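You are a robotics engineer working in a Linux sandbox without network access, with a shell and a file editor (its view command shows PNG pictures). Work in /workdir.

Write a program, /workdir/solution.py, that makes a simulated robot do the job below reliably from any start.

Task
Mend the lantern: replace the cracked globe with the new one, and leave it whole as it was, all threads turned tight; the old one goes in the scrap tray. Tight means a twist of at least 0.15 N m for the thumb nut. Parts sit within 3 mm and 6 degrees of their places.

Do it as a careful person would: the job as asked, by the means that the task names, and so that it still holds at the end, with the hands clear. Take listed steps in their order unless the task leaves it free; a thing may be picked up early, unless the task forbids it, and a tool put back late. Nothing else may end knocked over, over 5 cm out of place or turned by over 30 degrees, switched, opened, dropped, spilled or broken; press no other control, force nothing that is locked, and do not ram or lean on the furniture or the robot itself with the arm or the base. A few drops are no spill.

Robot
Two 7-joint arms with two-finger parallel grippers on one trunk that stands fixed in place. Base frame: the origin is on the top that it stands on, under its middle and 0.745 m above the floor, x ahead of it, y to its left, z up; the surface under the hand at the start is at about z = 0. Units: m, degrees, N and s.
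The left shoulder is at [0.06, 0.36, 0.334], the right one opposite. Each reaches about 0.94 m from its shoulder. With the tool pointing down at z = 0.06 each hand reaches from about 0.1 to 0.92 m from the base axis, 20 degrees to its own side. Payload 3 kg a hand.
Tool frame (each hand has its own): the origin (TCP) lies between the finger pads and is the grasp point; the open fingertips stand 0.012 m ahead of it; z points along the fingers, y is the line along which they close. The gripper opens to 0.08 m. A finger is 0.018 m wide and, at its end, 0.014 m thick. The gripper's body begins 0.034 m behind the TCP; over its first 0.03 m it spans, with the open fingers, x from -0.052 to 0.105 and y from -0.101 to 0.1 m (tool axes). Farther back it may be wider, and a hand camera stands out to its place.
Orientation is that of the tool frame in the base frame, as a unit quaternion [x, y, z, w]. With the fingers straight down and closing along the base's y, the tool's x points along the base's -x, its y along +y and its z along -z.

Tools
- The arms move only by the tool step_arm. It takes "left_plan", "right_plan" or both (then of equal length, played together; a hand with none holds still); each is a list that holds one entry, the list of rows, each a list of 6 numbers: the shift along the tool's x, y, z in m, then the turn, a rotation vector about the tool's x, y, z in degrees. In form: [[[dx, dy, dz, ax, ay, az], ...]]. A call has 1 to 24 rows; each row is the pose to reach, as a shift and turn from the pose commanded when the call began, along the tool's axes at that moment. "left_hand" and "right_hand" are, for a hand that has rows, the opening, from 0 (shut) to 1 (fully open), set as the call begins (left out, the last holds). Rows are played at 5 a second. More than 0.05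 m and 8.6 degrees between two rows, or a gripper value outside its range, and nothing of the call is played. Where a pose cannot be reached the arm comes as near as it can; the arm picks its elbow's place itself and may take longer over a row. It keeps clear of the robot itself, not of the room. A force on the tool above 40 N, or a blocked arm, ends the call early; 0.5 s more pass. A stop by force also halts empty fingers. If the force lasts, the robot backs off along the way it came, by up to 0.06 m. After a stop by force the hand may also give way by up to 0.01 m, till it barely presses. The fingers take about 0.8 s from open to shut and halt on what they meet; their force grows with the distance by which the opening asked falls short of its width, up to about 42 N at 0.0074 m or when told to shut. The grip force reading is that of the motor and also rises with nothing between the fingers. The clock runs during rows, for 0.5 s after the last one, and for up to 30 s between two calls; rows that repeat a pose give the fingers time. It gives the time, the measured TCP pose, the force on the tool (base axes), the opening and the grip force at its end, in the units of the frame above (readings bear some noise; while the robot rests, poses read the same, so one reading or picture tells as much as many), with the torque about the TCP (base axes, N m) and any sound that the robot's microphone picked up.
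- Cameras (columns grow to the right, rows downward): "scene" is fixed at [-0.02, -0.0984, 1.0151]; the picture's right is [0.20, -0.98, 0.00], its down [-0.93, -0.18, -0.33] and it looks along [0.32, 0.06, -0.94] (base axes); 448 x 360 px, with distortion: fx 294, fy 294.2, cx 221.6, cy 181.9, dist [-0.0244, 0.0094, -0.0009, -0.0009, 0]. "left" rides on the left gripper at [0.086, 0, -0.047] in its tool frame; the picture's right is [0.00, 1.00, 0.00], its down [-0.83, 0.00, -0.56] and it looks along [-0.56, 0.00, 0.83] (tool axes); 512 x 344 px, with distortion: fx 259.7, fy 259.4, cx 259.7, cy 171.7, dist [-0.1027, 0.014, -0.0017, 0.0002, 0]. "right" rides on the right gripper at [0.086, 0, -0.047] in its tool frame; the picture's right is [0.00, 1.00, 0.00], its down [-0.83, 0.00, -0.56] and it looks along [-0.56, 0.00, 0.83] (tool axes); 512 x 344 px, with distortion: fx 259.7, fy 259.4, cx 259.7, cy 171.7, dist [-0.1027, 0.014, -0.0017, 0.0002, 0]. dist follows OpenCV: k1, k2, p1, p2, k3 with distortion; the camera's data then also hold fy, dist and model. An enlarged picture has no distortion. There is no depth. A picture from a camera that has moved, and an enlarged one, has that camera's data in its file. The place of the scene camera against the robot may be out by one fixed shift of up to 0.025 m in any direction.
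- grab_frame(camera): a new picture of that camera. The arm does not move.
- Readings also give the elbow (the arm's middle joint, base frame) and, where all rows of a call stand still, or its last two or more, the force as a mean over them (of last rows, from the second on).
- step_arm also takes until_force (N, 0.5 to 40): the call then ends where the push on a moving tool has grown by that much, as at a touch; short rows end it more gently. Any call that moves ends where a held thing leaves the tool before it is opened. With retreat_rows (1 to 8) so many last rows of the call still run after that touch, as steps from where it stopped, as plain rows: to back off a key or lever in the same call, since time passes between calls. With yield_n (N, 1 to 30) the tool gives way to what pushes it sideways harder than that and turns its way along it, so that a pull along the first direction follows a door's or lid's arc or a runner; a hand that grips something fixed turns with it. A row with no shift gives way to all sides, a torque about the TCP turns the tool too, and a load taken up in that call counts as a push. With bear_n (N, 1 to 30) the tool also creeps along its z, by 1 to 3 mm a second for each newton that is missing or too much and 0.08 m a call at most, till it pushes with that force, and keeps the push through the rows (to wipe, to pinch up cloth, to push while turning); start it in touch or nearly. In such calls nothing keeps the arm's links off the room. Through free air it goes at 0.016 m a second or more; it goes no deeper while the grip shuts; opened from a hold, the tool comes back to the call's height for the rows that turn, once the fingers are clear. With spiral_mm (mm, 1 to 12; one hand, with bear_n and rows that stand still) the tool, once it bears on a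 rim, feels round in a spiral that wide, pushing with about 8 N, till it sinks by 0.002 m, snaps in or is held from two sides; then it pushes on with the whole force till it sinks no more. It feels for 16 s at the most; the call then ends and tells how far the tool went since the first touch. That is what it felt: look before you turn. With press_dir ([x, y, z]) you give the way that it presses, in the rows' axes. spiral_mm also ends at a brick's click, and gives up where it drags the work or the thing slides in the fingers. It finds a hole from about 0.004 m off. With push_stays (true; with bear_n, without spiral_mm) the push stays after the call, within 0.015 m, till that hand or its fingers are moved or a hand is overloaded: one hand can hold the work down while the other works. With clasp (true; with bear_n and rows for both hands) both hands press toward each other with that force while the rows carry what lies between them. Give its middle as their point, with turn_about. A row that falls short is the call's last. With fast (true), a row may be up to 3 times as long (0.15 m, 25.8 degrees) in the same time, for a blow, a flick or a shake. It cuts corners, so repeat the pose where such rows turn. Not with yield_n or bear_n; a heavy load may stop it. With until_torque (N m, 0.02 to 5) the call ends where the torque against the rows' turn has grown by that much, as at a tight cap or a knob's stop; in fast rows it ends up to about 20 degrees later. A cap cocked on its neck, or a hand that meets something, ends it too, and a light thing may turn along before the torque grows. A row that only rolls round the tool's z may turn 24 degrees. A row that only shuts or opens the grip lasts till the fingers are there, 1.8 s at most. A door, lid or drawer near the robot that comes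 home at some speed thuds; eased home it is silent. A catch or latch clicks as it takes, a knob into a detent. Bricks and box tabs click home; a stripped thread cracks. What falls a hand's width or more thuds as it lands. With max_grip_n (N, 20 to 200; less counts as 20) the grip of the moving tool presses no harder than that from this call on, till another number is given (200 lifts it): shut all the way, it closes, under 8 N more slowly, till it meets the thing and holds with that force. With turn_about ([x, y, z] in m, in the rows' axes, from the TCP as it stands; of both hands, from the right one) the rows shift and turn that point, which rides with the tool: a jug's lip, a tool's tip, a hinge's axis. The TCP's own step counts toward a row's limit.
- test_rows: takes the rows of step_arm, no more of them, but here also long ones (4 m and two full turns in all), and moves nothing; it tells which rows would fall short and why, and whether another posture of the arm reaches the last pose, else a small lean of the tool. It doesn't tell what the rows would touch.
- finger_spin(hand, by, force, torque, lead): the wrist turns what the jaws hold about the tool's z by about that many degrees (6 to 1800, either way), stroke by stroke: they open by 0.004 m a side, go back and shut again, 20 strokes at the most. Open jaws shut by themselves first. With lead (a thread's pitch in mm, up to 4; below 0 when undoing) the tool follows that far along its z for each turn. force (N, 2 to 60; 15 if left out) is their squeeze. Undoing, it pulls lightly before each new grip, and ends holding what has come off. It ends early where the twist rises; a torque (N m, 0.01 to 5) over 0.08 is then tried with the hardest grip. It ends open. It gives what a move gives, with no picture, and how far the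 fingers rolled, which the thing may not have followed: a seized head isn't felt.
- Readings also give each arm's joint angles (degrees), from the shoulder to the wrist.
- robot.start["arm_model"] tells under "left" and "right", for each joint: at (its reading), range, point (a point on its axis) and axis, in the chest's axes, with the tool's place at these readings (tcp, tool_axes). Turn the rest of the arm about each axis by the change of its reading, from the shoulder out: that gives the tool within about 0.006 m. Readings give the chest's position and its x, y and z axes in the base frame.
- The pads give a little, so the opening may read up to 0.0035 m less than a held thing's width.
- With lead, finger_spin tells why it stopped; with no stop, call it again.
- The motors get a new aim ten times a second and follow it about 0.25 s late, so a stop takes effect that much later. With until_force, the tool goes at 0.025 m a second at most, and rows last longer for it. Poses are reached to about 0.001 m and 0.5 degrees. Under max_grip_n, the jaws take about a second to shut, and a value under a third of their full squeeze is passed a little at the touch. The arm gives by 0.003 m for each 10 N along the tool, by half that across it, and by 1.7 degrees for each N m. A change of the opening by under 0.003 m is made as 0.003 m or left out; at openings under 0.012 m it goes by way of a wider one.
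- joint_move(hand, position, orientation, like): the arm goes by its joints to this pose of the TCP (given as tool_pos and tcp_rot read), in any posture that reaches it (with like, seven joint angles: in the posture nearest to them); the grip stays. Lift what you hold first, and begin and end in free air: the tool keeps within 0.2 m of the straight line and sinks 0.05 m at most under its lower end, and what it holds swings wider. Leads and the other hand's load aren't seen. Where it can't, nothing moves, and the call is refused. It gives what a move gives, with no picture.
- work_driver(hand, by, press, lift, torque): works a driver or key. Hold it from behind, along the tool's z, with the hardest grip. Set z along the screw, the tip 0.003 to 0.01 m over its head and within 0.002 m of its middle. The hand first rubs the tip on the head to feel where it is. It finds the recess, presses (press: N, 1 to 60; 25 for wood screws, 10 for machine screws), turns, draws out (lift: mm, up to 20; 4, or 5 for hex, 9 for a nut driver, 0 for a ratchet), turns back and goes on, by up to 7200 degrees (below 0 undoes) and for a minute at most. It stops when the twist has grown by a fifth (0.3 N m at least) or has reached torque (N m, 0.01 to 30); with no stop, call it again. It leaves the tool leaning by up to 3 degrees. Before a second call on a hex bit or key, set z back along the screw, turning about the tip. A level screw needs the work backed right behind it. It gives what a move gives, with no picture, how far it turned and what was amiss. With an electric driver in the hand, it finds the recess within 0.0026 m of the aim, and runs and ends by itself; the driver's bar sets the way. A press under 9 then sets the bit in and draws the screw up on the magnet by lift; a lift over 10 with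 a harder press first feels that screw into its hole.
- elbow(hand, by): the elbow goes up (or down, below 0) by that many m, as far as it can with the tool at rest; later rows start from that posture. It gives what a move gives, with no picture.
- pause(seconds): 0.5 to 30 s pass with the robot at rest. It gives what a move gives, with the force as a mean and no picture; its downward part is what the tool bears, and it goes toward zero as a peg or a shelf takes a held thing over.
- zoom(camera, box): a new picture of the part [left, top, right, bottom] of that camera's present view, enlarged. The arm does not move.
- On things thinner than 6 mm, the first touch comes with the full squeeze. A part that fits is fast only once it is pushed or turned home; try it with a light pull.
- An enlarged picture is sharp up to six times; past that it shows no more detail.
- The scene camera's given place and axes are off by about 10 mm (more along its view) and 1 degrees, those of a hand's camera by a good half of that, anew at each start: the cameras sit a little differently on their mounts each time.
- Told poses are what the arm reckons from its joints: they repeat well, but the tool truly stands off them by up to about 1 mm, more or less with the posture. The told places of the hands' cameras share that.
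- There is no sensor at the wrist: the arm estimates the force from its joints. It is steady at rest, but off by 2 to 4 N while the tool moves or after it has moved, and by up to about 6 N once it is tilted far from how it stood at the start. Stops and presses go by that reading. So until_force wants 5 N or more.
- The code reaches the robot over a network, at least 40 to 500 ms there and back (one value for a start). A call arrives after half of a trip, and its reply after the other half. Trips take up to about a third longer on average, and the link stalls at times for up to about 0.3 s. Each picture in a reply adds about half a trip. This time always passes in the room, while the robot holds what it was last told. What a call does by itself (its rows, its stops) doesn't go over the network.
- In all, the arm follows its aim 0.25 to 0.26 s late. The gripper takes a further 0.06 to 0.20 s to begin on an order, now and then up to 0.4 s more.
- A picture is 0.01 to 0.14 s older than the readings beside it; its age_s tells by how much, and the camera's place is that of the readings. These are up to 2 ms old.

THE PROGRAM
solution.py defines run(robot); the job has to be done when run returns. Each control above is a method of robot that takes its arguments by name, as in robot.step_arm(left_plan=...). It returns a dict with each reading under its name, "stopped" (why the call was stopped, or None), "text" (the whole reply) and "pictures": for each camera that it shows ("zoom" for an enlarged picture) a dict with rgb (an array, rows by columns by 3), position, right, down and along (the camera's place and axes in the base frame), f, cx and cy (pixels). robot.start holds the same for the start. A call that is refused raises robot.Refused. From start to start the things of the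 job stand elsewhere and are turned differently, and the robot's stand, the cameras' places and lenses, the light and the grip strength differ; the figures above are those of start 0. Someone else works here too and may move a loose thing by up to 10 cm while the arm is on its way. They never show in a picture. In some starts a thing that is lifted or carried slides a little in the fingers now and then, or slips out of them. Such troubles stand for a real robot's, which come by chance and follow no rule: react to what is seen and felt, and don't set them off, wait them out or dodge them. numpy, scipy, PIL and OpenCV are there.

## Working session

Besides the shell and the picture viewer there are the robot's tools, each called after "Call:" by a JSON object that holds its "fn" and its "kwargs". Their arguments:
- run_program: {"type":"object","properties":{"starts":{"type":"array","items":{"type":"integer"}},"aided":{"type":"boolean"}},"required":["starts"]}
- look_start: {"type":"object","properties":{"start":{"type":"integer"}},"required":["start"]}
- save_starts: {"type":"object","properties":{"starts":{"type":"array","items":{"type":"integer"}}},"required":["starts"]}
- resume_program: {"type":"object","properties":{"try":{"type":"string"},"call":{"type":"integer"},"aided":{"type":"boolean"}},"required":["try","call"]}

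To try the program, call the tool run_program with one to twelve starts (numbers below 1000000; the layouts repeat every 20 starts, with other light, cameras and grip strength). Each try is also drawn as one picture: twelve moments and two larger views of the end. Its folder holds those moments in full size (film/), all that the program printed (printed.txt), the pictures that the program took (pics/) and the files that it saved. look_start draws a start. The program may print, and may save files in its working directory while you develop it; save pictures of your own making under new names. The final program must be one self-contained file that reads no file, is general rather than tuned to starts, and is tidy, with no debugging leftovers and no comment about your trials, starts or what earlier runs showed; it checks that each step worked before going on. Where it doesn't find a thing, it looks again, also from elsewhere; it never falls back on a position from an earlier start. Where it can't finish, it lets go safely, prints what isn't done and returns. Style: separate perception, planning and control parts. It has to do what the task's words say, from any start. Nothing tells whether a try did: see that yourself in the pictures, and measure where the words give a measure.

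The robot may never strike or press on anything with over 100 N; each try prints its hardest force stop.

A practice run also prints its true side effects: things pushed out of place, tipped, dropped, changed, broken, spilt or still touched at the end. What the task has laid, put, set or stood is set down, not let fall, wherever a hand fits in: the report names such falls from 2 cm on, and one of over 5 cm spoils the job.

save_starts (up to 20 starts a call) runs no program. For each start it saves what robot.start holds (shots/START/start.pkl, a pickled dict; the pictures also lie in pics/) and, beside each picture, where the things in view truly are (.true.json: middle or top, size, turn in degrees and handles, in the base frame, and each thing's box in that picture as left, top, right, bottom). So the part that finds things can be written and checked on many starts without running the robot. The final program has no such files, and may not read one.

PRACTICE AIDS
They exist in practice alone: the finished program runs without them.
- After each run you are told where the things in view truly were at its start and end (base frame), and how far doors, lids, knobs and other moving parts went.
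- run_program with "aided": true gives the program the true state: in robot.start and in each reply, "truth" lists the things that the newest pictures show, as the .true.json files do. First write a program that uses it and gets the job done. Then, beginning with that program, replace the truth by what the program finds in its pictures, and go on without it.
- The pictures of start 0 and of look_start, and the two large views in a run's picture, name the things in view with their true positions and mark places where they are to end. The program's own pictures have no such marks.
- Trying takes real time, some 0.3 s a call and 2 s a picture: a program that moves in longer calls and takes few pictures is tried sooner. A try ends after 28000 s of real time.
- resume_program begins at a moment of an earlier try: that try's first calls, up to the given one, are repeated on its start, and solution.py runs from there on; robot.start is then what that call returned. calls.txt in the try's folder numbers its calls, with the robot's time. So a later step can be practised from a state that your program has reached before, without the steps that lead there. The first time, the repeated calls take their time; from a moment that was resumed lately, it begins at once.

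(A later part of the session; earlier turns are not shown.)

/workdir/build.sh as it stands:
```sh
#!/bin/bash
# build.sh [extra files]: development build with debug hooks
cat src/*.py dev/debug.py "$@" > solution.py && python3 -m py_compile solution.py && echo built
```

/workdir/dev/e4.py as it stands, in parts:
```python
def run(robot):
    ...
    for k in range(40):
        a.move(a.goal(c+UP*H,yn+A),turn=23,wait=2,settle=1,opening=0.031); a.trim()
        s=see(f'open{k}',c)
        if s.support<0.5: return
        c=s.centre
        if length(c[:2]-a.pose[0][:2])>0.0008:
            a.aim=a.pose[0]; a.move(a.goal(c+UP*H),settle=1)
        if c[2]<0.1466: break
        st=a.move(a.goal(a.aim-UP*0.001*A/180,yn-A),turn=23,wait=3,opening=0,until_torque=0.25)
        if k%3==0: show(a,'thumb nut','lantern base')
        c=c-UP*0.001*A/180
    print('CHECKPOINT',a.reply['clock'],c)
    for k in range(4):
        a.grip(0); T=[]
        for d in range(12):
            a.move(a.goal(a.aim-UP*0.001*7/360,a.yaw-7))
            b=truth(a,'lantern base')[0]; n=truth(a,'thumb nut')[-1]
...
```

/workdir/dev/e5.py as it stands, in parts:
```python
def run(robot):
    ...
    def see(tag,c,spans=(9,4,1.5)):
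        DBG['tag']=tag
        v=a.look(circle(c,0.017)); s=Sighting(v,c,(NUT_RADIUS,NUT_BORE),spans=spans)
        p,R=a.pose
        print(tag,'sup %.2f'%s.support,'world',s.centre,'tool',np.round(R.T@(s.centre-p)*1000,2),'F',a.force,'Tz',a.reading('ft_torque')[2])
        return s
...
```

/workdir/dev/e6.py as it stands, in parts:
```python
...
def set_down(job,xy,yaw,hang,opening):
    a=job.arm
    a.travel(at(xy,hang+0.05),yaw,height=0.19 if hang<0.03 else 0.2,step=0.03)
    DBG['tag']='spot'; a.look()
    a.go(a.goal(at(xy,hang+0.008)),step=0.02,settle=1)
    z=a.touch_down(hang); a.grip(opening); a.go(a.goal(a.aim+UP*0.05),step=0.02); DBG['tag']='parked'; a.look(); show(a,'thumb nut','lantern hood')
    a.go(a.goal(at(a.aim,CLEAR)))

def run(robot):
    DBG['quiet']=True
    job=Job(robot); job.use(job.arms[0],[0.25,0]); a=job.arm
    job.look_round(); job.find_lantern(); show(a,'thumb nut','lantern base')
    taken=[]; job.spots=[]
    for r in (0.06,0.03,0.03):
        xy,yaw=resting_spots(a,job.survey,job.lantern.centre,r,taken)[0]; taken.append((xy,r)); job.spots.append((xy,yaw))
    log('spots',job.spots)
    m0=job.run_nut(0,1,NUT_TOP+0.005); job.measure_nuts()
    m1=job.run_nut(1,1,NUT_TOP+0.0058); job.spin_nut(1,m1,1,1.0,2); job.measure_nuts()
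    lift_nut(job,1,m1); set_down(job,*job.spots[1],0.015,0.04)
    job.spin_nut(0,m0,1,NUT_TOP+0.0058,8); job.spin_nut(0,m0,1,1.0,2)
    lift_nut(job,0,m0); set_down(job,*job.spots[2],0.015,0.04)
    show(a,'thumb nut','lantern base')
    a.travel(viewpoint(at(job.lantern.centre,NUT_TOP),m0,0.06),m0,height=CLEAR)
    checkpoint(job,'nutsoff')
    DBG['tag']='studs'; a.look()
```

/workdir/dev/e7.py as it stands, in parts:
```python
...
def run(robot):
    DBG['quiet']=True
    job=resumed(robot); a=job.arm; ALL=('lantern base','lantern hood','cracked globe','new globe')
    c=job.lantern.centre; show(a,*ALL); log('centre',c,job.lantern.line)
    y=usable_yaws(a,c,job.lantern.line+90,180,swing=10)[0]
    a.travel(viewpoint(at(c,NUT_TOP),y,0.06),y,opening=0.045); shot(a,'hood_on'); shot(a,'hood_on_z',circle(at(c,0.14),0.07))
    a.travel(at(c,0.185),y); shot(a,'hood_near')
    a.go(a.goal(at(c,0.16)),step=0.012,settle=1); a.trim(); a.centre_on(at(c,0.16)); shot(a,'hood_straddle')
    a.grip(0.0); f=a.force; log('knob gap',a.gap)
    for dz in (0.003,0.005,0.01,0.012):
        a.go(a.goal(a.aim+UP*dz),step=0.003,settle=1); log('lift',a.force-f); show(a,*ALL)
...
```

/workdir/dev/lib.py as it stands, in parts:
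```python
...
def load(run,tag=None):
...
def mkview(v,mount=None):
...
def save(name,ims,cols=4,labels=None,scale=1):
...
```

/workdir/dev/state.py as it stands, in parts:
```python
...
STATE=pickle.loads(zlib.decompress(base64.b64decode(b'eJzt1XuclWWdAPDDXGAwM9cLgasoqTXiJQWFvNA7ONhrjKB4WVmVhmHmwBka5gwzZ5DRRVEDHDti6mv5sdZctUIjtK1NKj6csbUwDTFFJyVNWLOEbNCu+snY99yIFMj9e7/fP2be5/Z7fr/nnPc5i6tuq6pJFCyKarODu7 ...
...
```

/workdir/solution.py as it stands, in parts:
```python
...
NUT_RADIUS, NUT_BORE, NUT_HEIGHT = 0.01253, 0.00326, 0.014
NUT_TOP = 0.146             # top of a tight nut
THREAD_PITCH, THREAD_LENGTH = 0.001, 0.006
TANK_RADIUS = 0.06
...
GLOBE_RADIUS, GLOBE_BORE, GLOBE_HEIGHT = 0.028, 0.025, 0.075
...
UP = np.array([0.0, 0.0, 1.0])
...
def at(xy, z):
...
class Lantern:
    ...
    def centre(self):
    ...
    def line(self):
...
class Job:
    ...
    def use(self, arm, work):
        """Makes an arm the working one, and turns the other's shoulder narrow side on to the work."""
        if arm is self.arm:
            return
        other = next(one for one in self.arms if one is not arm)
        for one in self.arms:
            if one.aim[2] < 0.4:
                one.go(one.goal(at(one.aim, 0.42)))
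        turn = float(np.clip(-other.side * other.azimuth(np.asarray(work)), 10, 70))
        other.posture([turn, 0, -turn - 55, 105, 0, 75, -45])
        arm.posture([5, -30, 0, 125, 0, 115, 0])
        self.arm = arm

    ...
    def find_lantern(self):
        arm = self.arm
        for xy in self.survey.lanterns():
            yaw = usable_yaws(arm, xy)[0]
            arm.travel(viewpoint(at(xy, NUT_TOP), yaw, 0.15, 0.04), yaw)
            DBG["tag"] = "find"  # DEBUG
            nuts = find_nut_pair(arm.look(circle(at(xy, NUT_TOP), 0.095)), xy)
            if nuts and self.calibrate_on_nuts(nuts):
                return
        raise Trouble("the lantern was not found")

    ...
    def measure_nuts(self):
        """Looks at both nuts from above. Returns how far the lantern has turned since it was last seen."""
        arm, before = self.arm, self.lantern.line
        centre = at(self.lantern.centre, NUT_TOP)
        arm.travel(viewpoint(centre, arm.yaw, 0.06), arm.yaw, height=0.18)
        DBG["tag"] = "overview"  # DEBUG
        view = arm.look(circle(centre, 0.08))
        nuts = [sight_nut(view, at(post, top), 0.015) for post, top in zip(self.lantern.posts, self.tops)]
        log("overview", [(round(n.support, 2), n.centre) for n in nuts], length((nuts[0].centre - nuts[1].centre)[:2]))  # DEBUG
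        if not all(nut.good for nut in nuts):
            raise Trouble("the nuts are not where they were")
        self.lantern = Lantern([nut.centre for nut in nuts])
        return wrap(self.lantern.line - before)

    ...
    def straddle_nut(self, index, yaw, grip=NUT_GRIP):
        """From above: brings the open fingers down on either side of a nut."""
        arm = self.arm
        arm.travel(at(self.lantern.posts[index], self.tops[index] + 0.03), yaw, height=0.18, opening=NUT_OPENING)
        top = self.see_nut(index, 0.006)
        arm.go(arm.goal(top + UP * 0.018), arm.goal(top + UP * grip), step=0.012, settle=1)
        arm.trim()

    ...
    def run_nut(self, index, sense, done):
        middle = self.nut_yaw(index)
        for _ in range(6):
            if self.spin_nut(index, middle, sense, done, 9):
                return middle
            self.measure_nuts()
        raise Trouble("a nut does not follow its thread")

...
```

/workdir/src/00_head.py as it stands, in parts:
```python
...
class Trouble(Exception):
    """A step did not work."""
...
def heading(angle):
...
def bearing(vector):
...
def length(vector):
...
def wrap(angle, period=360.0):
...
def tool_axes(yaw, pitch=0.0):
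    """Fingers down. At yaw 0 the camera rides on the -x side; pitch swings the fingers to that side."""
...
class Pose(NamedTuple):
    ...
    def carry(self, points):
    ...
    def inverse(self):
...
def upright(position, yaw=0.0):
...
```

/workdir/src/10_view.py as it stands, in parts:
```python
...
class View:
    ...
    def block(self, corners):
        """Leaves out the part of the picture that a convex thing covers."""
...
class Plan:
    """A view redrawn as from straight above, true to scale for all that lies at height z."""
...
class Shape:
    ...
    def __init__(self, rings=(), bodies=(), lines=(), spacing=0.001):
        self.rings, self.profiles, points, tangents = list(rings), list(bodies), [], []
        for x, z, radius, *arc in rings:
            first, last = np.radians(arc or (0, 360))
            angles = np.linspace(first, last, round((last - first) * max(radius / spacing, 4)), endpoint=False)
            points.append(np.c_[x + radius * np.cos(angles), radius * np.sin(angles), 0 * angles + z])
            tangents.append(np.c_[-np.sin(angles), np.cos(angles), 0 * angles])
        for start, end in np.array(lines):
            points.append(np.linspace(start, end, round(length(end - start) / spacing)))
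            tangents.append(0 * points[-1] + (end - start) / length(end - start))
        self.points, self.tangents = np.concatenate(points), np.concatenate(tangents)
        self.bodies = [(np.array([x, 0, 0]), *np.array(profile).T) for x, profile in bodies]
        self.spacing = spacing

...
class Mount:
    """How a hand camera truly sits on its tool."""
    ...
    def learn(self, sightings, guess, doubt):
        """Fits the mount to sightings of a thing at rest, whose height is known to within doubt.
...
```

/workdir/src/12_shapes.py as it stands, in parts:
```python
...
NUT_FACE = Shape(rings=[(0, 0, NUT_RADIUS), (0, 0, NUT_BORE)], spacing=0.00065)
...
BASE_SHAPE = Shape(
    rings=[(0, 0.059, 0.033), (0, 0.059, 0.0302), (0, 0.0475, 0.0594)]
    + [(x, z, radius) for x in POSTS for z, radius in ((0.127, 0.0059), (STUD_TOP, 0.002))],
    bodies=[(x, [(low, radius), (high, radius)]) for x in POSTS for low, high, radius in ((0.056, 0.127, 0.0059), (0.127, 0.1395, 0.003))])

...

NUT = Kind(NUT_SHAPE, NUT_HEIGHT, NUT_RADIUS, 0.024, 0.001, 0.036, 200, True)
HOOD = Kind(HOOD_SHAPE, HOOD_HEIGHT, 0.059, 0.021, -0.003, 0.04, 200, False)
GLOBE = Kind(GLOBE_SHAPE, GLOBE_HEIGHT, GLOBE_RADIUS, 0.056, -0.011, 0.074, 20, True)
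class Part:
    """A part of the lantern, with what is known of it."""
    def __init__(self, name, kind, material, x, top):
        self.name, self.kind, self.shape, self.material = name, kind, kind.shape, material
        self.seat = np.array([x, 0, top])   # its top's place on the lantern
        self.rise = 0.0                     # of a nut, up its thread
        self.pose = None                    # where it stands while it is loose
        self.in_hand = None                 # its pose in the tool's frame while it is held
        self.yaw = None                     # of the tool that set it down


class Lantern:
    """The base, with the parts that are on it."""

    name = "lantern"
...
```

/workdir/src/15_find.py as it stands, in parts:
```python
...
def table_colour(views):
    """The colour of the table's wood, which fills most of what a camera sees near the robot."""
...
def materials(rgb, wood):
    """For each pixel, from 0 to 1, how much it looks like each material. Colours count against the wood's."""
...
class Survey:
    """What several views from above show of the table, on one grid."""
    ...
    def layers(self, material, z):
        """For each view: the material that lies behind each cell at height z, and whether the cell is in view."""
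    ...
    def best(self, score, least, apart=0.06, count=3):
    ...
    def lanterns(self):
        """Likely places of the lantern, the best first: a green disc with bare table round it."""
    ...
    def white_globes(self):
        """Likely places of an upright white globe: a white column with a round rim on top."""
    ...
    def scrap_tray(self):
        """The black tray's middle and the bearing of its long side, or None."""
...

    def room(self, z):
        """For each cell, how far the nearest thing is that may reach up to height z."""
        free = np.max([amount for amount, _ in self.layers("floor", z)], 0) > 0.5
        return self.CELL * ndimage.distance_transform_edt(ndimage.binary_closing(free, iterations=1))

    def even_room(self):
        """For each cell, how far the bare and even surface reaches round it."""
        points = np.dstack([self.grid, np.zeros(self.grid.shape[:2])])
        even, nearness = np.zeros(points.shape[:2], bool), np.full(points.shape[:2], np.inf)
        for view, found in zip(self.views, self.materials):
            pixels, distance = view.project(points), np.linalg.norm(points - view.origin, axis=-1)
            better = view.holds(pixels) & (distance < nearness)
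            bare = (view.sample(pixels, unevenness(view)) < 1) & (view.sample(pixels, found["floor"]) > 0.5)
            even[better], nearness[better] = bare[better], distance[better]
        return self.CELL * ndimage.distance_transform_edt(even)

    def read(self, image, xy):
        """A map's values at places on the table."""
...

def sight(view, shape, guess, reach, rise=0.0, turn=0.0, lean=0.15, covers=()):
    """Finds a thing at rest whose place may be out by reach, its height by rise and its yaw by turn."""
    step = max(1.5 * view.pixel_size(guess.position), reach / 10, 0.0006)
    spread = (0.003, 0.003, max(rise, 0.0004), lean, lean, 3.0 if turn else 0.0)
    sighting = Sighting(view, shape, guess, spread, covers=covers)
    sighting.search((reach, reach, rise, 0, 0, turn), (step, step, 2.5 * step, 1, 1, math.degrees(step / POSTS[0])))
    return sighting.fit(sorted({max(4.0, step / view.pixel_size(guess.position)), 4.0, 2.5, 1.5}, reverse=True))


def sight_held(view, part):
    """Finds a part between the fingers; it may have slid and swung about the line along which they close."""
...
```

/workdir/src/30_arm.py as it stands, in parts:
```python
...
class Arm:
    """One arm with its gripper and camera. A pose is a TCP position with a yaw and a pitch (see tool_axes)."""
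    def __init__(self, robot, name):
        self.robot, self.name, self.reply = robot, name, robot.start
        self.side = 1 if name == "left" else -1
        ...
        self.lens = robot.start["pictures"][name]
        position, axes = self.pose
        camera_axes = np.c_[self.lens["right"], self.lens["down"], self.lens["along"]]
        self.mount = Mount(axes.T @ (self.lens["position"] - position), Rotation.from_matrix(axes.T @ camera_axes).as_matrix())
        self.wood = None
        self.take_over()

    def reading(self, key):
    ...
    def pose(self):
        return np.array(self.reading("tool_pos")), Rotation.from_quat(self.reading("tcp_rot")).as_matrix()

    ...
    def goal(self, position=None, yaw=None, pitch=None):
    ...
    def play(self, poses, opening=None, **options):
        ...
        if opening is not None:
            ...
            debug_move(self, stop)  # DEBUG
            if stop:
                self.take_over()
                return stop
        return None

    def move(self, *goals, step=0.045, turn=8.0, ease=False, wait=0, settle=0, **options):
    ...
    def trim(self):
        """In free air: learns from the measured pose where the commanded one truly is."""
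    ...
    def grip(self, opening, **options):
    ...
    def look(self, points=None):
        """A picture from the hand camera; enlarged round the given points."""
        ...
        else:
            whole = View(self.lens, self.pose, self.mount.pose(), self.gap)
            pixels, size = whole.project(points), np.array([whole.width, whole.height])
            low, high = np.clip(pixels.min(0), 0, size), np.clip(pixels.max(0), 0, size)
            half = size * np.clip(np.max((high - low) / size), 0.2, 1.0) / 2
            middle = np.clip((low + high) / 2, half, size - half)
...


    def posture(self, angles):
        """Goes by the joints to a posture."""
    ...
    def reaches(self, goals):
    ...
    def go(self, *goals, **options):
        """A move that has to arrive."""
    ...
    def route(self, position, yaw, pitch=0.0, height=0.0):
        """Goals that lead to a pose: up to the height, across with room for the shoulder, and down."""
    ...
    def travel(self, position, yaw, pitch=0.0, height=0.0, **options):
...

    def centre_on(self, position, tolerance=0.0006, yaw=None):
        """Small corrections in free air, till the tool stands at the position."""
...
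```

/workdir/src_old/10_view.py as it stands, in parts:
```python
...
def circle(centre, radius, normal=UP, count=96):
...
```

View /workdir/my/a.png

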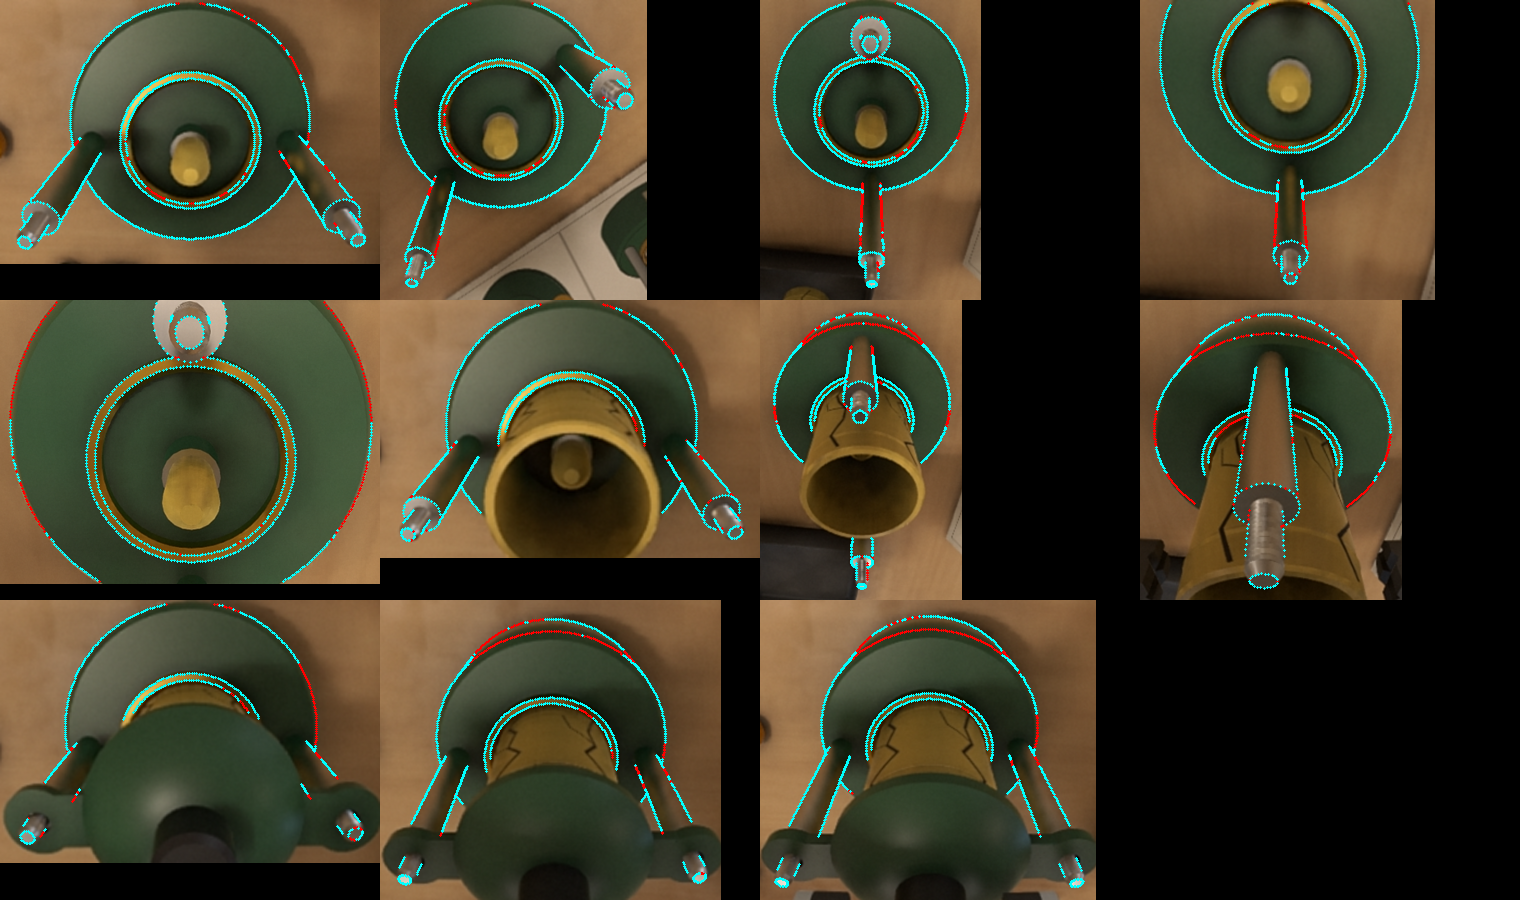

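```bash
cd /workdir && python3 - <<'EOF'
s=open('src/10_view.py').read()
s=s.replace("round((last - first) * max(radius / spacing, 4))","round((last - first) * np.clip(radius / spacing, 4, 20))")
open('src/10_view.py','w').write(s)
s=open('src/12_shapes.py').read()
s=s.replace("(0, 0.059, 0.033), (0, 0.059, 0.0302), (0, 0.0475, 0.0594)","(0, 0.0592, 0.033), (0, 0.0592, 0.0303), (0, 0.0473, 0.0595)").replace("(0.127, 0.1395, 0.003)","(0.127, 0.1385, 0.003)")
s=s.replace('''        self.yaw = None                     # of the tool that set it down
''','''        self.yaw = None                     # of the tool that set it down

    def hull(self, pose):
        """Points round all of it."""
        return pose.carry(np.concatenate([circle(-UP * z, self.kind.radius + 0.003) for z in (-0.002, self.kind.height + 0.002)]))
''')
open('src/12_shapes.py','w').write(s)

f=open('src/15_find.py').read()
a=f.index('    def room(self, z):'); b=f.index('    def even_room(self):')
f=f[:a]+'''    def blobs(self, material, z, radius):
        """Likely places of a small thing of one material."""
        return self.best(self.share(material, z, radius) * (1 - self.share(material, z, 3.2 * radius, 2.4 * radius)), 0.3, 0.03, 6)

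    def stand_room(self):
        """For each cell, how far off the foot of the nearest large white thing is, such as the leaflet's stand."""
        amount, seen = map(sum, zip(*self.layers("white", 0.0)))
        white = ndimage.binary_closing(amount > 0.5 * np.maximum(seen, 1), iterations=2)
        labels, count = ndimage.label(ndimage.binary_opening(ndimage.binary_fill_holes(white), iterations=2))
        large = np.bincount(labels.ravel(), minlength=count + 1) * self.CELL ** 2 > 0.015
        return self.CELL * ndimage.distance_transform_edt(~(large[labels] & (labels > 0)))

'''+f[b:]
f=f.replace('''def sight(view''','''def share_of(view, wood, material, centre, radius):
    """A material's share of what the view shows of a level disc; None where it shows less than half of it."""
    plan = Plan(view, centre, centre[2], radius, 0.002)
    disc = np.linalg.norm(plan.points - centre, axis=-1) <= radius
    seen = disc & plan.seen
    return float(materials(plan.rgb, wood)[material][seen].mean()) if seen.sum() > 0.5 * disc.sum() else None


def sight(view''')
open('src/15_find.py','w').write(f)
EOF
cat > src/20_plan.py <<'EOF'


# ======================================================================================
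# Planning
# ======================================================================================

NEAR_REACH, FAR_REACH = 0.29, 0.83      # from an arm's shoulder, with the fingers down
WRIST_RANGE = (-205.0, 115.0)
HAND_OUTLINE = np.array([[x, y] for x in (-0.045, 0, 0.04) for y in np.linspace(-0.1, 0.1, 9)]
                        + [[x, y] for x in (0.065, 0.09, 0.115) for y in (-0.04, 0, 0.04)])
FINGER_OUTLINE = np.array([[x, y] for x in (-0.01, 0.01) for y in (-0.017, 0, 0.017)])


class Obstacle(NamedTuple):
    xy: np.ndarray
    radius: float
    top: float


def reach_margin(arm, places):
    """How far inside the arm's reach the worst of the places lies."""
    distances = [length(np.asarray(xy)[:2] - arm.shoulder) for xy in places]
    return min(min(distances) - NEAR_REACH, FAR_REACH - max(distances))


def within_reach(arm, position):
    """The nearest position that the arm reaches."""
    far = FAR_REACH - 0.3 * max(position[2] - 0.2, 0)
    distance = np.clip(length(position[:2] - arm.shoulder), NEAR_REACH + 0.01, far)
    return at(arm.shoulder + distance * heading(arm.azimuth(position)), position[2])


def wrist_angle(arm, xy, yaw):
    return arm.side * (yaw - arm.azimuth(xy))


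def usable_yaws(arm, xy, yaw=0.0, period=30.0, swing=10.0):
    """The yaws, a period apart, that the wrist can take at xy with swing to spare, the easiest first."""
    low, high = WRIST_RANGE
    yaws = yaw + period * np.arange(-round(720 / period), round(720 / period) + 1)
    yaws = [one for one in yaws if low + swing < wrist_angle(arm, xy, one) < high - swing]
    return sorted(yaws, key=lambda one: abs(wrist_angle(arm, xy, one) - (low + high) / 2))


def viewpoint(arm, point, yaw, above, back=0.02):
    """A TCP position above a point, set back so that the fingers do not hide it."""
    return within_reach(arm, point + UP * above - back * tool_axes(yaw)[:, 0])


def half_stroke(rise):
    """How far to either side fingers on a nut can swing before they meet the hood's dome."""
    return float(np.clip(33 + 3500 * rise, 33, 48))


def carrying_pose(part, position, yaw):
    """The tool's (position, yaw, pitch) that holds a part upright with its top at a position."""
    axis = part.in_hand.axes[:, 2]
    pitch = math.degrees(math.atan2(axis[0], -axis[2]))
    return position - tool_axes(yaw, pitch) @ part.in_hand.position, yaw, pitch


def yaw_in_hand(part):
    """The yaw of a held part, less that of the tool."""
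    return bearing(tool_axes(0) @ part.in_hand.axes[:, 0])


class Table:
    """Room on the table, as a survey shows it."""

    def __init__(self, survey):
        self.survey, self.even, self.stand = survey, survey.even_room(), survey.stand_room()

    def clearance(self, position, yaw, opening, obstacles):
        """How far the hand stays from the obstacles and from the leaflet's stand, which leans back."""
        axes = tool_axes(yaw)[:2, :2].T
        hand = position[:2] + HAND_OUTLINE @ axes
        fingers = position[:2] + np.concatenate([FINGER_OUTLINE + [0, side * opening / 2] for side in (-1, 1)]) @ axes
        gaps = [self.survey.read(self.stand, hand).min() + 0.3 * (position[2] + PALM) - 0.01]
        for obstacle in obstacles:
            for outline, bottom in ((hand, position[2] + PALM), (fingers, position[2] - FINGERTIP)):
                if obstacle.top > bottom - 0.005:
                    gaps.append(np.linalg.norm(outline - obstacle.xy, axis=1).min() - obstacle.radius)
        return min(gaps)

    def grip_yaws(self, arm, position, yaws, opening, obstacles):
        """Those of the yaws that leave the hand room, as (cost, yaw), the best first."""
        found = [(self.clearance(position, yaw, opening, obstacles), yaw) for yaw in yaws]
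        return sorted((5 * max(0.04 - room, 0) + abs(wrist_angle(arm, position, yaw) + 45) / 1500, yaw)
                      for room, yaw in found if room > 0.004)

    def resting_spots(self, arms, kind, near, obstacles):
        """Bare places in reach of the arms where the first can set a part down, as (xy, yaw), the best first."""
        spots = []
        for xy in self.survey.grid[::4, ::4].reshape(-1, 2):
            margin = min(reach_margin(arm, [xy]) for arm in arms)
            room = min([self.survey.read(self.even, xy)] + [length(xy - one.xy) - one.radius for one in obstacles])
            room -= max(kind.radius, kind.opening / 2)
            if length(xy - near) < 0.45 and margin > 0.02 and room > 0.005 and self.survey.read(self.stand, xy) > 0.06:
                position = at(xy, kind.height + kind.grip)
                for cost, yaw in self.grip_yaws(arms[0], position, usable_yaws(arms[0], xy, swing=30), kind.opening, obstacles)[:1]:
                    spots.append((cost + length(xy - near) + 2 * max(0.06 - margin, 0) + 4 * max(0.03 - room, 0), xy, yaw))
        return [spot[1:] for spot in sorted(spots, key=lambda spot: spot[0])]
EOF
python3 - <<'EOF'
s=open('/workdir/src/30_arm.py').read()
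s=s.replace('''        position, axes = self.pose
        camera_axes = np.c_[self.lens["right"], self.lens["down"], self.lens["along"]]
        self.mount = Mount(axes.T @ (self.lens["position"] - position), Rotation.from_matrix(axes.T @ camera_axes).as_matrix())
        self.wood = None
''','''        camera_axes = Rotation.from_matrix(np.c_[self.lens["right"], self.lens["down"], self.lens["along"]]).as_matrix()
        self.mount = Mount(self.pose.inverse() @ Pose(np.array(self.lens["position"]), camera_axes))
        self.wood = None        # the table's colour in this camera
        self.held = None
''')
s=s.replace('return np.array(self.reading("tool_pos")), Rotation.from_quat(self.reading("tcp_rot")).as_matrix()','return Pose(np.array(self.reading("tool_pos")), Rotation.from_quat(self.reading("tcp_rot")).as_matrix())')
s=s.replace("self.gap)\n\n\n    def posture","self.gap)\n\n    def posture")
a=s.index('    def centre_on')
s=s[:a]+'''    def centre_on(self, position, yaw=None, pitch=None, tolerance=0.0005):
        """Small corrections in free air, till the tool stands at the pose."""
        for _ in range(3):
            if length(self.pose.position - position) < tolerance and yaw is None:
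                return
            self.go(self.goal(position, yaw, pitch), step=0.01, settle=1)
            self.aim, yaw = self.pose.position, None

    def lower(self, position):
        """Goes down with care where the way should be free."""
        for _ in range(2):
            before = self.aim[2]
            if not self.move(self.goal(position), step=0.012, settle=1, until_force=10):
                return self.trim()
            if before - self.aim[2] < 0.002:
                break
        raise Trouble(f"something is in the way of the {self.name} hand")

    def touch_down(self, z):
        """Goes slowly down till the tool bears, to a little below z at most. Returns whether it bears."""
        return bool(self.move(self.goal(at(self.aim, z - 0.005)), step=0.0007, until_force=5))

    def rise(self, z):
        if self.aim[2] < z - 0.002:
            self.go(self.goal(at(self.aim, z)), step=0.03)

    def rest(self, seconds):
        self.reply = self.robot.pause(seconds=seconds)
'''
s=s.replace('''        if stop:
            raise Trouble(f"the {self.name} arm was stopped: {stop}")
''','''        if self.held and not self.holds(self.held):
            raise Trouble(f"the {self.held.name} slipped out of the fingers")
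        if stop:
            raise Trouble(f"the {self.name} arm was stopped: {stop}")

    def holds(self, part):
        return self.gap > 0.5 * part.kind.width
''')
open('/workdir/src/30_arm.py','w').write(s)
EOF
cat > src/40_job.py <<'EOF'


# ======================================================================================
# The job
# ======================================================================================

CLEAR = 0.2                 # TCP height at which empty fingers pass over the lantern
SPIN_GRIP = 0.0055          # TCP over a nut's top while it is turned
SPIN_OPENING = 0.032


class Bench:
    """Looking at, fetching and setting down the things on the table."""

    def __init__(self, robot):
        self.arms = [Arm(robot, name) for name in ("left", "right")]
        self.nuts = [Part("thumb nut", NUT, "brass", x, NUT_TOP) for x in POSTS]
        self.hood = Part("hood", HOOD, "paint", 0, HOOD_TOP)
        self.old = Part("cracked globe", GLOBE, "brass", 0, GLOBE_TOP)
        self.new = Part("new globe", GLOBE, "white", 0, GLOBE_TOP)
        self.parts = self.nuts + [self.hood, self.old, self.new]
        self.lantern = Lantern(self.nuts + [self.hood, self.old])
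        self.arm = self.table = self.scrap = None

    # ---- arms ----

    def use(self, arm, work):
        """Makes an arm the working one, and turns the other's shoulder narrow side on to the work."""
        if arm is self.arm:
            return
        other = next(one for one in self.arms if one is not arm)
        for one in self.arms:
            one.rise(0.4)
        turn = float(np.clip(-other.side * other.azimuth(np.asarray(work)), 10, 70))
        other.posture([turn, 0, -turn - 55, 105, 0, 75, -45])
        arm.posture([5, -30, 0, 125, 0, 115, 0])
        self.arm = arm
        if arm.wood is None:
            arm.wood = table_colour([arm.look()])

    def arm_for(self, places):
        """The arm that suits some places best; the working one unless it is cramped."""
        return max(self.arms, key=lambda arm: min(reach_margin(arm, places), 0.025) + 0.005 * (arm is self.arm))

    def clear_height(self):
        """The TCP height at which the hand, with what it holds, passes over everything."""
        part = self.arm.held
        top = HOOD_TOP if self.hood in self.lantern.parts else STUD_TOP
        return max(CLEAR, top + 0.022 + part.in_hand.position[2] + part.kind.height) if part else CLEAR

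    def obstacles(self, but):
        loose = [part for part in self.parts if part.pose is not None and part is not but]
        found = [Obstacle(part.pose.position[:2], part.kind.radius, part.pose.position[2]) for part in loose]
        found.append(Obstacle(self.lantern.pose.position[:2], TANK_RADIUS, HOOD_TOP))
        if self.old.pose is None and but is not self.old and self.scrap is not None:
            found.append(Obstacle(self.scrap[0], 0.04, GLOBE_HEIGHT + TRAY_FLOOR))
        return found

    # ---- looking ----

    def table_view(self):
        view, part = self.arm.look(), self.arm.held
        if part:
            view.block(part.hull(view.carrier @ part.in_hand))
        return view

    def look_round(self):
        """Surveys the whole table."""
        arm, views = self.arm, []
        across = sorted((0.33, 0.06, -0.2), key=lambda y: abs(arm.side * y - arm.aim[1]))
        for y in sorted(across, reverse=across[0] > 0):
            arm.travel(np.array([0.35, arm.side * y, 0.45]), 0, 30, height=0.35)
            DBG["tag"] = "survey"  # DEBUG
            views.append(self.table_view())
        arm.wood = table_colour(views)
        survey = Survey(views, arm.wood)
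        self.table, self.scrap = Table(survey), survey.scrap_tray() or self.scrap
        return survey

    def calibrate(self, sighting, guess, doubt, yaw):
        """Learns how the camera sits on the hand from more views of a thing. Returns the thing's pose, or None."""
        arm, sightings = self.arm, [sighting]
        guess, _ = arm.mount.learn(sightings, guess, doubt)
        top = at(guess.position, max(guess.position[2], NUT_TOP))
        for turned, pitch in sorted([(yaw - 50, 0), (yaw, 15), (yaw + 50, 0)], key=lambda view: view[0] * np.sign(yaw - arm.yaw or 1)):
            arm.travel(viewpoint(arm, top, turned, 0.056, 0.01 + 0.003 * pitch), turned, pitch, height=CLEAR)
            DBG["tag"] = "calibrate"  # DEBUG
            view = arm.look(guess.carry(np.concatenate([circle(point, 0.015) for point in sighting.points[::10]])))
            found = sight(view, sighting.shape, guess, 0.015, 0.005, 3, 1.0, sighting.covers)
            if found.good:
                sightings.append(found)
                guess, misfit = arm.mount.learn(sightings, guess, doubt)
                log("calibrate", round(found.support, 2), arm.mount.error, guess.position, guess.yaw, misfit)  # DEBUG
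        arm.mount.proven = len(sightings) > 2 and misfit < 0.0007
        return guess if arm.mount.proven else None

    def see_lantern(self, view, reach=0.008, turn=6.0):
        """Updates the lantern's pose from a view. Returns whether it was found."""
        lantern, covers, part = self.lantern, self.lantern.covers, self.arm.held
        if part:
            covers.append((part.shape, lantern.pose.inverse() @ view.carrier @ part.in_hand))
        found = sight(view, lantern.shape, lantern.pose, reach, 0.001, turn, covers=covers)
        debug_sight("lantern", found, self.arm)  # DEBUG
        if found.good:
            lantern.pose = upright(found.position, found.pose.yaw)
        return found.good

    def inspect_lantern(self, xy):
        """Looks for the lantern near xy, whichever way it is turned."""
        if not self.arm.held:
            self.use(self.arm_for([xy]), xy)
        arm, lantern = self.arm, self.lantern
        yaw = usable_yaws(arm, xy)[0]
        arm.travel(viewpoint(arm, at(xy, NUT_TOP), yaw, 0.14), yaw, height=self.clear_height())
        DBG["tag"] = "find"  # DEBUG
        guess = upright(at(xy, 0), lantern.pose.yaw if lantern.pose else 0.0)
        rise, lean = (0.0, 0.15) if arm.mount.proven else (0.015, 1.5)
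        found = sight(arm.look(), lantern.shape, guess, 0.03, rise, 90, lean, lantern.covers)
        debug_sight("lantern?", found, arm)  # DEBUG
        pose = upright(at(found.position, 0), found.pose.yaw) if found.good else None
        if pose and not arm.mount.proven:
            pose = self.calibrate(found, pose, 0.0001, usable_yaws(arm, xy, pose.yaw + 90, 180, 55)[0])
        lantern.pose = pose or lantern.pose
        return pose is not None

    def overlook_lantern(self, yaw, turn):
        arm, lantern = self.arm, self.lantern
        above = self.clear_height() + 0.006 - NUT_TOP
        arm.travel(viewpoint(arm, at(lantern.pose.position, NUT_TOP), yaw, above), yaw, height=self.clear_height() - 0.015)
        DBG["tag"] = "overview"  # DEBUG
        return self.see_lantern(arm.look(), 0.008 + turn / 1200, turn)

    def find_lantern(self, yaw=None, turn=9.0):
        """Looks at the lantern from above; where it is not in its place, all over the table."""
        lantern = self.lantern
        if lantern.pose is not None:
            xy = lantern.pose.position[:2]
            if self.arm.mount.proven:
                yaws = usable_yaws(self.arm, xy, lantern.pose.yaw + 90, 180)
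                if self.overlook_lantern(min(yaws, key=lambda one: abs(one - self.arm.yaw)) if yaw is None else yaw, turn):
                    return
            if self.inspect_lantern(xy):
                return self.settle_lantern()
        for xy in (self.look_round() if lantern.pose is not None or not self.table else self.table.survey).lanterns():
            if self.inspect_lantern(xy):
                return self.settle_lantern()
        self.table = self.table if lantern.pose is not None else None
        raise Trouble("the lantern was not found")

    def settle_lantern(self):
        yaws = usable_yaws(self.arm, self.lantern.pose.position, self.lantern.pose.yaw + 90, 180)
        if not self.overlook_lantern(min(yaws, key=lambda one: abs(one - self.arm.yaw)), 4.0):
            raise Trouble("the lantern is not where it just was")

    def see_part(self, part, guess, reach, turn=4.0):
        """A close look at an upright part. Returns its pose, or None."""
        covers = []
        if part in self.lantern.parts:
            covers = [(BASE_SHAPE, guess.inverse() @ self.lantern.pose)]
        DBG["tag"] = "part"  # DEBUG
        view = self.arm.look(part.hull(guess) + np.array([[x, y, 0] for x in (-reach, reach) for y in (-reach, reach)])[:, None])
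        found = sight(view, part.shape, guess, reach, 0.004, 0 if part.kind.round else turn, covers=covers)
        debug_sight(part.name, found, self.arm)  # DEBUG
        return upright(found.position, found.pose.yaw) if found.good else None

    def inspect_part(self, part, guess):
        """Looks for a loose part near a guess."""
        xy = guess.position[:2]
        self.use(self.arm_for([xy]), xy)
        arm = self.arm
        yaws = usable_yaws(arm, xy)
        yaw = yaws[0] if part.yaw is None else min(yaws, key=lambda one: abs(one - part.yaw))
        arm.travel(viewpoint(arm, at(xy, CLEAR), yaw, 0, 0.01), yaw, height=CLEAR)
        if arm.mount.proven:
            pose = self.see_part(part, guess, 0.02, 90)
        else:
            DBG["tag"] = "find"  # DEBUG
            found = sight(arm.look(), part.shape, guess, 0.03, 0.015, 0 if part.kind.round else 90, 1.5)
            debug_sight(part.name + "?", found, arm)  # DEBUG
            resting = upright(at(found.position, part.kind.height + TRAY_FLOOR / 2), found.pose.yaw)
            pose = self.calibrate(found, resting, TRAY_FLOOR / 2, yaws[0]) if found.good else None
        if pose is None or abs(pose.position[2] - part.kind.height - TRAY_FLOOR / 2) > 0.006:
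            return False
        part.pose = pose
        return True

    def likely_places(self, part, survey):
        if part is self.new:
            return survey.white_globes()
        radius = min(part.kind.radius, DOME_RADIUS)
        others = self.obstacles(part)
        places = [xy for xy in survey.blobs(part.material, 0.6 * part.kind.height, radius)
                  if all(length(xy - other.xy) > 0.8 * other.radius for other in others)]
        return sorted(places, key=lambda xy: length(xy - part.pose.position[:2]))

    def find_part(self, part):
        """Looks at a loose part from above; where it is not in its place, all over the table."""
        if part.pose is not None and self.inspect_part(part, part.pose):
            return
        for xy in self.likely_places(part, self.look_round()):
            if self.inspect_part(part, upright(at(xy, part.kind.height), part.pose.yaw if part.pose else 0.0)):
                return
        raise Trouble(f"the {part.name} was not found")

    def see_held(self, view):
        """Updates how the held part sits in the fingers."""
        part = self.arm.held
        found = sight_held(view, part)
        debug_sight("held " + part.name, found, self.arm, view.carrier.inverse() @ found.pose)  # DEBUG
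        if not found.good:
            raise Trouble(f"the {part.name} is not as it was in the fingers")
        part.in_hand = view.carrier.inverse() @ found.pose
        return found.pose

    # ---- picking up and setting down ----

    def first_reached(self, position, yaws, swing=0.0):
        arm = self.arm
        for yaw in yaws:
            goals = arm.route(position, yaw, height=self.clear_height())
            if arm.reaches(goals + [arm.goal(position, yaw + turn, 0) for turn in {-swing, swing}]):
                return yaw
        return None

    def work_yaw(self, part, swing=0.0):
        """The yaw for a part's place on the lantern: the fingers close along the posts' line on the hood, else across it."""
        position = self.lantern.place(part).position
        yaws = usable_yaws(self.arm, position, self.lantern.pose.yaw + 90 * (part is self.hood), 180, swing + 10)
        yaw = self.first_reached(position + UP * part.kind.grip, yaws, swing)
        if yaw is None:
            raise Trouble(f"the place of the {part.name} is out of reach")
        return yaw

    def loose_yaw(self, part):
        """The yaw at which to take a loose part."""
        arm, kind = self.arm, part.kind
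        position = part.pose.position + UP * kind.grip
        yaws = usable_yaws(arm, position) if kind.round else usable_yaws(arm, position, part.pose.yaw + 90, 180)
        ranked = self.table.grip_yaws(arm, position, yaws, kind.opening, self.obstacles(part))
        ranked.sort(key=lambda item: item[0] + abs(item[1] - (arm.yaw if part.yaw is None else part.yaw)) / 1000)
        yaw = self.first_reached(position, [yaw for _, yaw in ranked])
        if yaw is None:
            raise Trouble(f"there is no room to take the {part.name}")
        return yaw

    def pick_up(self, part, pose, yaw):
        arm, kind = self.arm, part.kind
        arm.travel(at(pose.position, CLEAR), yaw, height=CLEAR, opening=kind.opening)
        arm.lower(pose.position + UP * 0.035)
        pose = self.see_part(part, pose, 0.005)
        if pose is None:
            raise Trouble(f"the {part.name} is not where it just was")
        yaw = yaw if kind.round else yaw + wrap(pose.yaw + 90 - yaw, 180)
        arm.centre_on(pose.position + UP * 0.03, yaw)
        arm.lower(pose.position + UP * kind.grip)
        arm.centre_on(pose.position + UP * kind.grip)
        part.in_hand = arm.pose.inverse() @ pose
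        arm.grip(0.0, max_grip_n=kind.squeeze)
        if abs(arm.gap - kind.width) > 0.004:
            raise Trouble(f"the fingers missed the {part.name}")
        before, start = arm.force, arm.aim
        for height in (0.003, 0.009):
            arm.go(arm.goal(start + UP * height), step=0.003, settle=1)
            log("pull", part.name, arm.force - before, arm.gap)  # DEBUG
            if part in self.lantern.parts and (before - arm.force)[2] > (4.5 if kind is NUT else 6.0):
                arm.go(arm.goal(start), step=0.003, settle=1)
                part.rise = min(part.rise, THREAD_LENGTH - THREAD_PITCH / 2)
                raise Trouble(f"the {part.name} does not come off")
        arm.held, part.pose = part, None
        if part in self.lantern.parts:
            self.lantern.parts.remove(part)
        arm.go(arm.goal(start + UP * 0.025), step=0.008)
        arm.rise(self.clear_height())

    def bring_down(self, top, yaw, tolerance):
        """Lowers the held part, which hangs just above its place, till it rests with its top at a position."""
        arm, part = self.arm, self.arm.held
        for _ in range(4):
            before = arm.pose.position[2]
            bears = arm.touch_down(carrying_pose(part, top, yaw)[0][2])
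            if not arm.holds(part):
                raise Trouble(f"the {part.name} slipped out of the fingers")
            DBG["tag"] = "down"  # DEBUG
            over = self.see_held(arm.look()).position[2] - top[2]
            log("down", part.name, bears, round(over * 1000, 1), arm.force)  # DEBUG
            if bears and tolerance[0] < over < tolerance[1]:
                return
            if over < tolerance[0] or before - arm.pose.position[2] < 0.0003:
                break
        raise Trouble(f"the {part.name} does not rest in its place")

    def let_go(self):
        arm, part = self.arm, self.arm.held
        pose = arm.pose @ part.in_hand
        arm.held = None
        arm.grip(part.kind.opening)
        return upright(pose.position, pose.yaw)

    def set_down(self, spots, floor, material):
        """Sets the held part on the first of the spots (xy, yaw) that is in reach and that the camera shows to be bare."""
        arm, part = self.arm, self.arm.held
        for xy, yaw in spots:
            top = at(xy, floor + part.kind.height)
            if self.first_reached(top + UP * part.kind.grip, [yaw]) is None:
                continue
            position, yaw, pitch = carrying_pose(part, top, yaw)
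            arm.travel(at(position, self.clear_height()), yaw, pitch, self.clear_height(), step=0.03)
            DBG["tag"] = "spot"  # DEBUG
            view = arm.look()
            view.block(part.hull(self.see_held(view)))
            share = share_of(view, arm.wood, material, at(xy, floor), part.kind.radius + 0.012)
            log("spot", xy, yaw, share)  # DEBUG
            if share is not None and share < 0.9:
                return False
            arm.centre_on(*carrying_pose(part, at(xy, (view.carrier @ part.in_hand).position[2]), yaw), tolerance=0.003)
            arm.lower(carrying_pose(part, top + UP * 0.01, yaw)[0])
            self.bring_down(top, yaw, (-0.003, 0.003))
            part.pose, part.yaw = self.let_go(), yaw
            arm.rise(top[2] + 0.05)
            pose = self.see_part(part, part.pose, 0.005)
            arm.rise(CLEAR)
            if pose is None:
                raise Trouble(f"the {part.name} does not stand where it was set down")
            part.pose = pose
            return True
        return False

    def park(self, arms=()):
        """Sets the held part down on the table, in reach of the working arm and of the given ones."""
        part = self.arm.held
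        for _ in range(3):
            spots = self.table.resting_spots([self.arm, *arms], part.kind, self.lantern.pose.position[:2], self.obstacles(part))
            if self.set_down(spots[:30], 0.0, "floor"):
                return
            self.look_round()
        raise Trouble(f"there is no room for the {part.name}")

    def fetch(self, part, goal):
        """Takes a part in the hand of an arm that reaches the goal; where need be, the other arm brings it nearer."""
        while self.arm.held is not part:
            if self.arm.held:
                self.park()
            if part in self.lantern.parts:
                place = self.lantern.place(part).position
                self.use(self.arm_for([place, goal]), place)
                self.find_lantern()
                self.pick_up(part, self.lantern.place(part), self.work_yaw(part))
            else:
                self.take_loose(part, goal)
            if reach_margin(self.arm, [goal]) < 0:
                self.park([arm for arm in self.arms if arm is not self.arm])

    def take_loose(self, part, goal):
        if part.pose is None:
            self.find_part(part)
        for _ in range(2):
            xy = part.pose.position[:2]
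            arm = self.arm_for([xy, goal])
            self.use(arm if reach_margin(arm, [xy, goal]) > 0 else self.arm_for([xy]), xy)
            self.find_part(part)
            if length(part.pose.position[:2] - xy) < 0.02:
                break
        self.pick_up(part, part.pose, self.loose_yaw(part))

    def recover(self):
        """After a trouble: gets the hand back into free air, and notes what it has lost."""
        arm, part = self.arm, self.arm.held
        if part and not arm.holds(part):
            arm.held, part.pose, part.yaw = None, upright(at(arm.pose.position, part.kind.height)), None
        if not arm.held:
            arm.grip(max(arm.gap + 0.008, SPIN_OPENING))
        arm.move(arm.goal(at(arm.aim, max(arm.aim[2], self.clear_height()))), step=0.015, settle=1)


class Job(Bench):
    """The steps of the repair. Each can be called again after a trouble, and goes on from where things stand."""

    def __init__(self, robot):
        super().__init__(robot)
        self.seated = {}        # for each nut, the height at which the camera saw its top while it was tight

    def begin(self):
        self.use(self.arms[0], [0.3, 0.0])
        survey = self.look_round()
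        for xy in survey.white_globes()[:1]:
            self.new.pose = upright(at(xy, GLOBE_HEIGHT + TRAY_FLOOR))
        self.find_lantern()

    # ---- nuts on their posts ----

    def see_nut(self, nut, reach):
        """Looks at a nut between the fingers. Updates its height and the lantern's place, and returns its top."""
        guess = self.lantern.place(nut)
        DBG["tag"] = "nut"  # DEBUG
        view = self.arm.look(circle(guess.position, NUT_RADIUS + reach + 0.002))
        found = sight(view, NUT_FACE, guess, reach, 0.002)
        if not found.good:
            raise Trouble("a nut is not where it just was")
        self.lantern.pose = upright(self.lantern.pose.position + at(found.position - guess.position, 0), self.lantern.pose.yaw)
        rise = found.position[2] - self.seated.setdefault(nut, found.position[2])
        nut.rise += (rise - nut.rise) * (0.35 if abs(rise - nut.rise) < 0.0006 else 1)
        log("nut", self.nuts.index(nut), round(found.support, 2), found.position, "rise", round(rise * 1000, 2), round(nut.rise * 1000, 2), "tool", np.round(self.arm.pose.inverse().carry(found.position) * 1000, 1), "yaw", round(self.arm.yaw), self.arm.force, self.arm.reply["clock"])  # DEBUG
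        return found.position

    def face_nut(self, nut):
        """Readies an arm for work on a nut, and returns the yaw in the middle of its strokes."""
        if self.arm.held:
            self.park()
        for _ in range(2):
            place = self.lantern.place(nut).position
            self.use(self.arm_for([place]), place)
            self.find_lantern()
            if self.arm is self.arm_for([self.lantern.place(nut).position]):
                break
        return self.work_yaw(nut, 48)

    def square(self, yaw):
        return yaw + wrap(self.lantern.pose.yaw - yaw, 180)

    def straddle(self, nut, yaw):
        """From above: brings the open fingers down on either side of a nut."""
        arm = self.arm
        top = self.lantern.place(nut).position
        arm.travel(top + UP * 0.035, yaw, height=top[2] + 0.035, opening=SPIN_OPENING, max_grip_n=NUT.squeeze)
        arm.lower(top + UP * SPIN_GRIP)

    def stroke(self, nut, top, end, press=0.0, **options):
        """Grips a nut and turns it till the tool has the yaw end."""
        arm = self.arm
        arm.centre_on(top + UP * SPIN_GRIP, tolerance=0.0008)
        start = arm.yaw
        stop = arm.move(arm.goal(arm.aim + UP * (THREAD_PITCH * (end - start) / 360 - press), end), wait=3, opening=0.0, **options)
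        if abs(arm.gap - NUT.width) > 0.004 or (stop and "until_torque" not in options):
            raise Trouble("the fingers do not turn the nut")
        nut.rise += THREAD_PITCH * (arm.yaw - start) / 360

    def spin(self, nut, middle, sense, goal, extra=0):
        """Turns a nut up (sense 1) or down (-1) till its rise has passed the goal, and then by some extra strokes."""
        arm, stalled = self.arm, 0
        while stalled < 2:
            first, middle = nut.rise, self.square(middle)
            self.straddle(nut, middle - sense * half_stroke(nut.rise))
            for count in range(9):
                top, left = self.see_nut(nut, 0.004), 360 * sense * (goal - nut.rise) / THREAD_PITCH
                if left < 15:
                    extra -= 1
                    if extra < 0:
                        return
                turn = sense * min(sense * (middle - arm.yaw) + half_stroke(nut.rise), left if sense < 0 else 180)
                starting = sense < 0 and nut.rise > THREAD_LENGTH - THREAD_PITCH / 2
                self.stroke(nut, top, arm.yaw + turn, 0.0007 * starting, turn=23)
                nut.rise = min(nut.rise, THREAD_LENGTH)
                back = middle - sense * half_stroke(nut.rise) if count < 8 else arm.yaw
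                arm.go(arm.goal(top + UP * (SPIN_GRIP + THREAD_PITCH * turn / 360), back), turn=23, wait=2, settle=1, opening=SPIN_OPENING)
                arm.trim()
            if not self.overlook_lantern(arm.yaw, 15):
                raise Trouble("the lantern is not where it just was")
            stalled += sense * (nut.rise - first) < 0.0008
        raise Trouble("a nut does not follow its thread")

    def take_off_nut(self, nut):
        if nut in self.lantern.parts:
            self.spin(nut, self.face_nut(nut), 1, THREAD_LENGTH - 0.0003, extra=3)
        self.put_aside(nut)

    def tighten(self, nut):
        """Short, slow strokes, till the lantern turns along and the twist that this takes is enough."""
        arm, lantern = self.arm, self.lantern
        middle = self.face_nut(nut)
        arm = self.arm
        for _ in range(14):
            middle, before = self.square(middle), lantern.pose.yaw
            self.straddle(nut, middle + 15)
            self.stroke(nut, self.see_nut(nut, 0.004), middle - 15, turn=4, until_torque=0.2)
            nut.rise = max(nut.rise, 0.0)
            arm.rest(0.5)
            torque, yaw = arm.reading("ft_torque")[2], arm.pose.yaw
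            arm.grip(SPIN_OPENING)
            twist, spring = torque - arm.reading("ft_torque")[2], wrap(yaw - arm.pose.yaw) / 1.7
            if not self.overlook_lantern(arm.yaw, 30):
                raise Trouble("the lantern is not where it just was")
            turned = wrap(before - lantern.pose.yaw)
            log("tighten", "turned", round(turned, 1), "twist", round(twist, 2), "spring", round(spring, 2), "rise", nut.rise); show(arm, "thumb nut", "lantern base")  # DEBUG
            if turned > 3 and (twist + spring) / 2 > TIGHT and nut.rise < 0.0006:
                return
        raise Trouble("a nut does not get tight")

    # ---- parts off and on ----

    def put_aside(self, part):
        if part in self.lantern.parts or self.arm.held is part:
            self.fetch(part, self.lantern.place(part).position)
            self.park()

    def scrap_spots(self):
        """Places in the scrap tray, as (xy, yaw), the best first."""
        arm, (middle, side) = self.arm, self.scrap
        spots = []
        for along, across in itertools.product((0, -0.03, 0.03), (0, -0.02, 0.02)):
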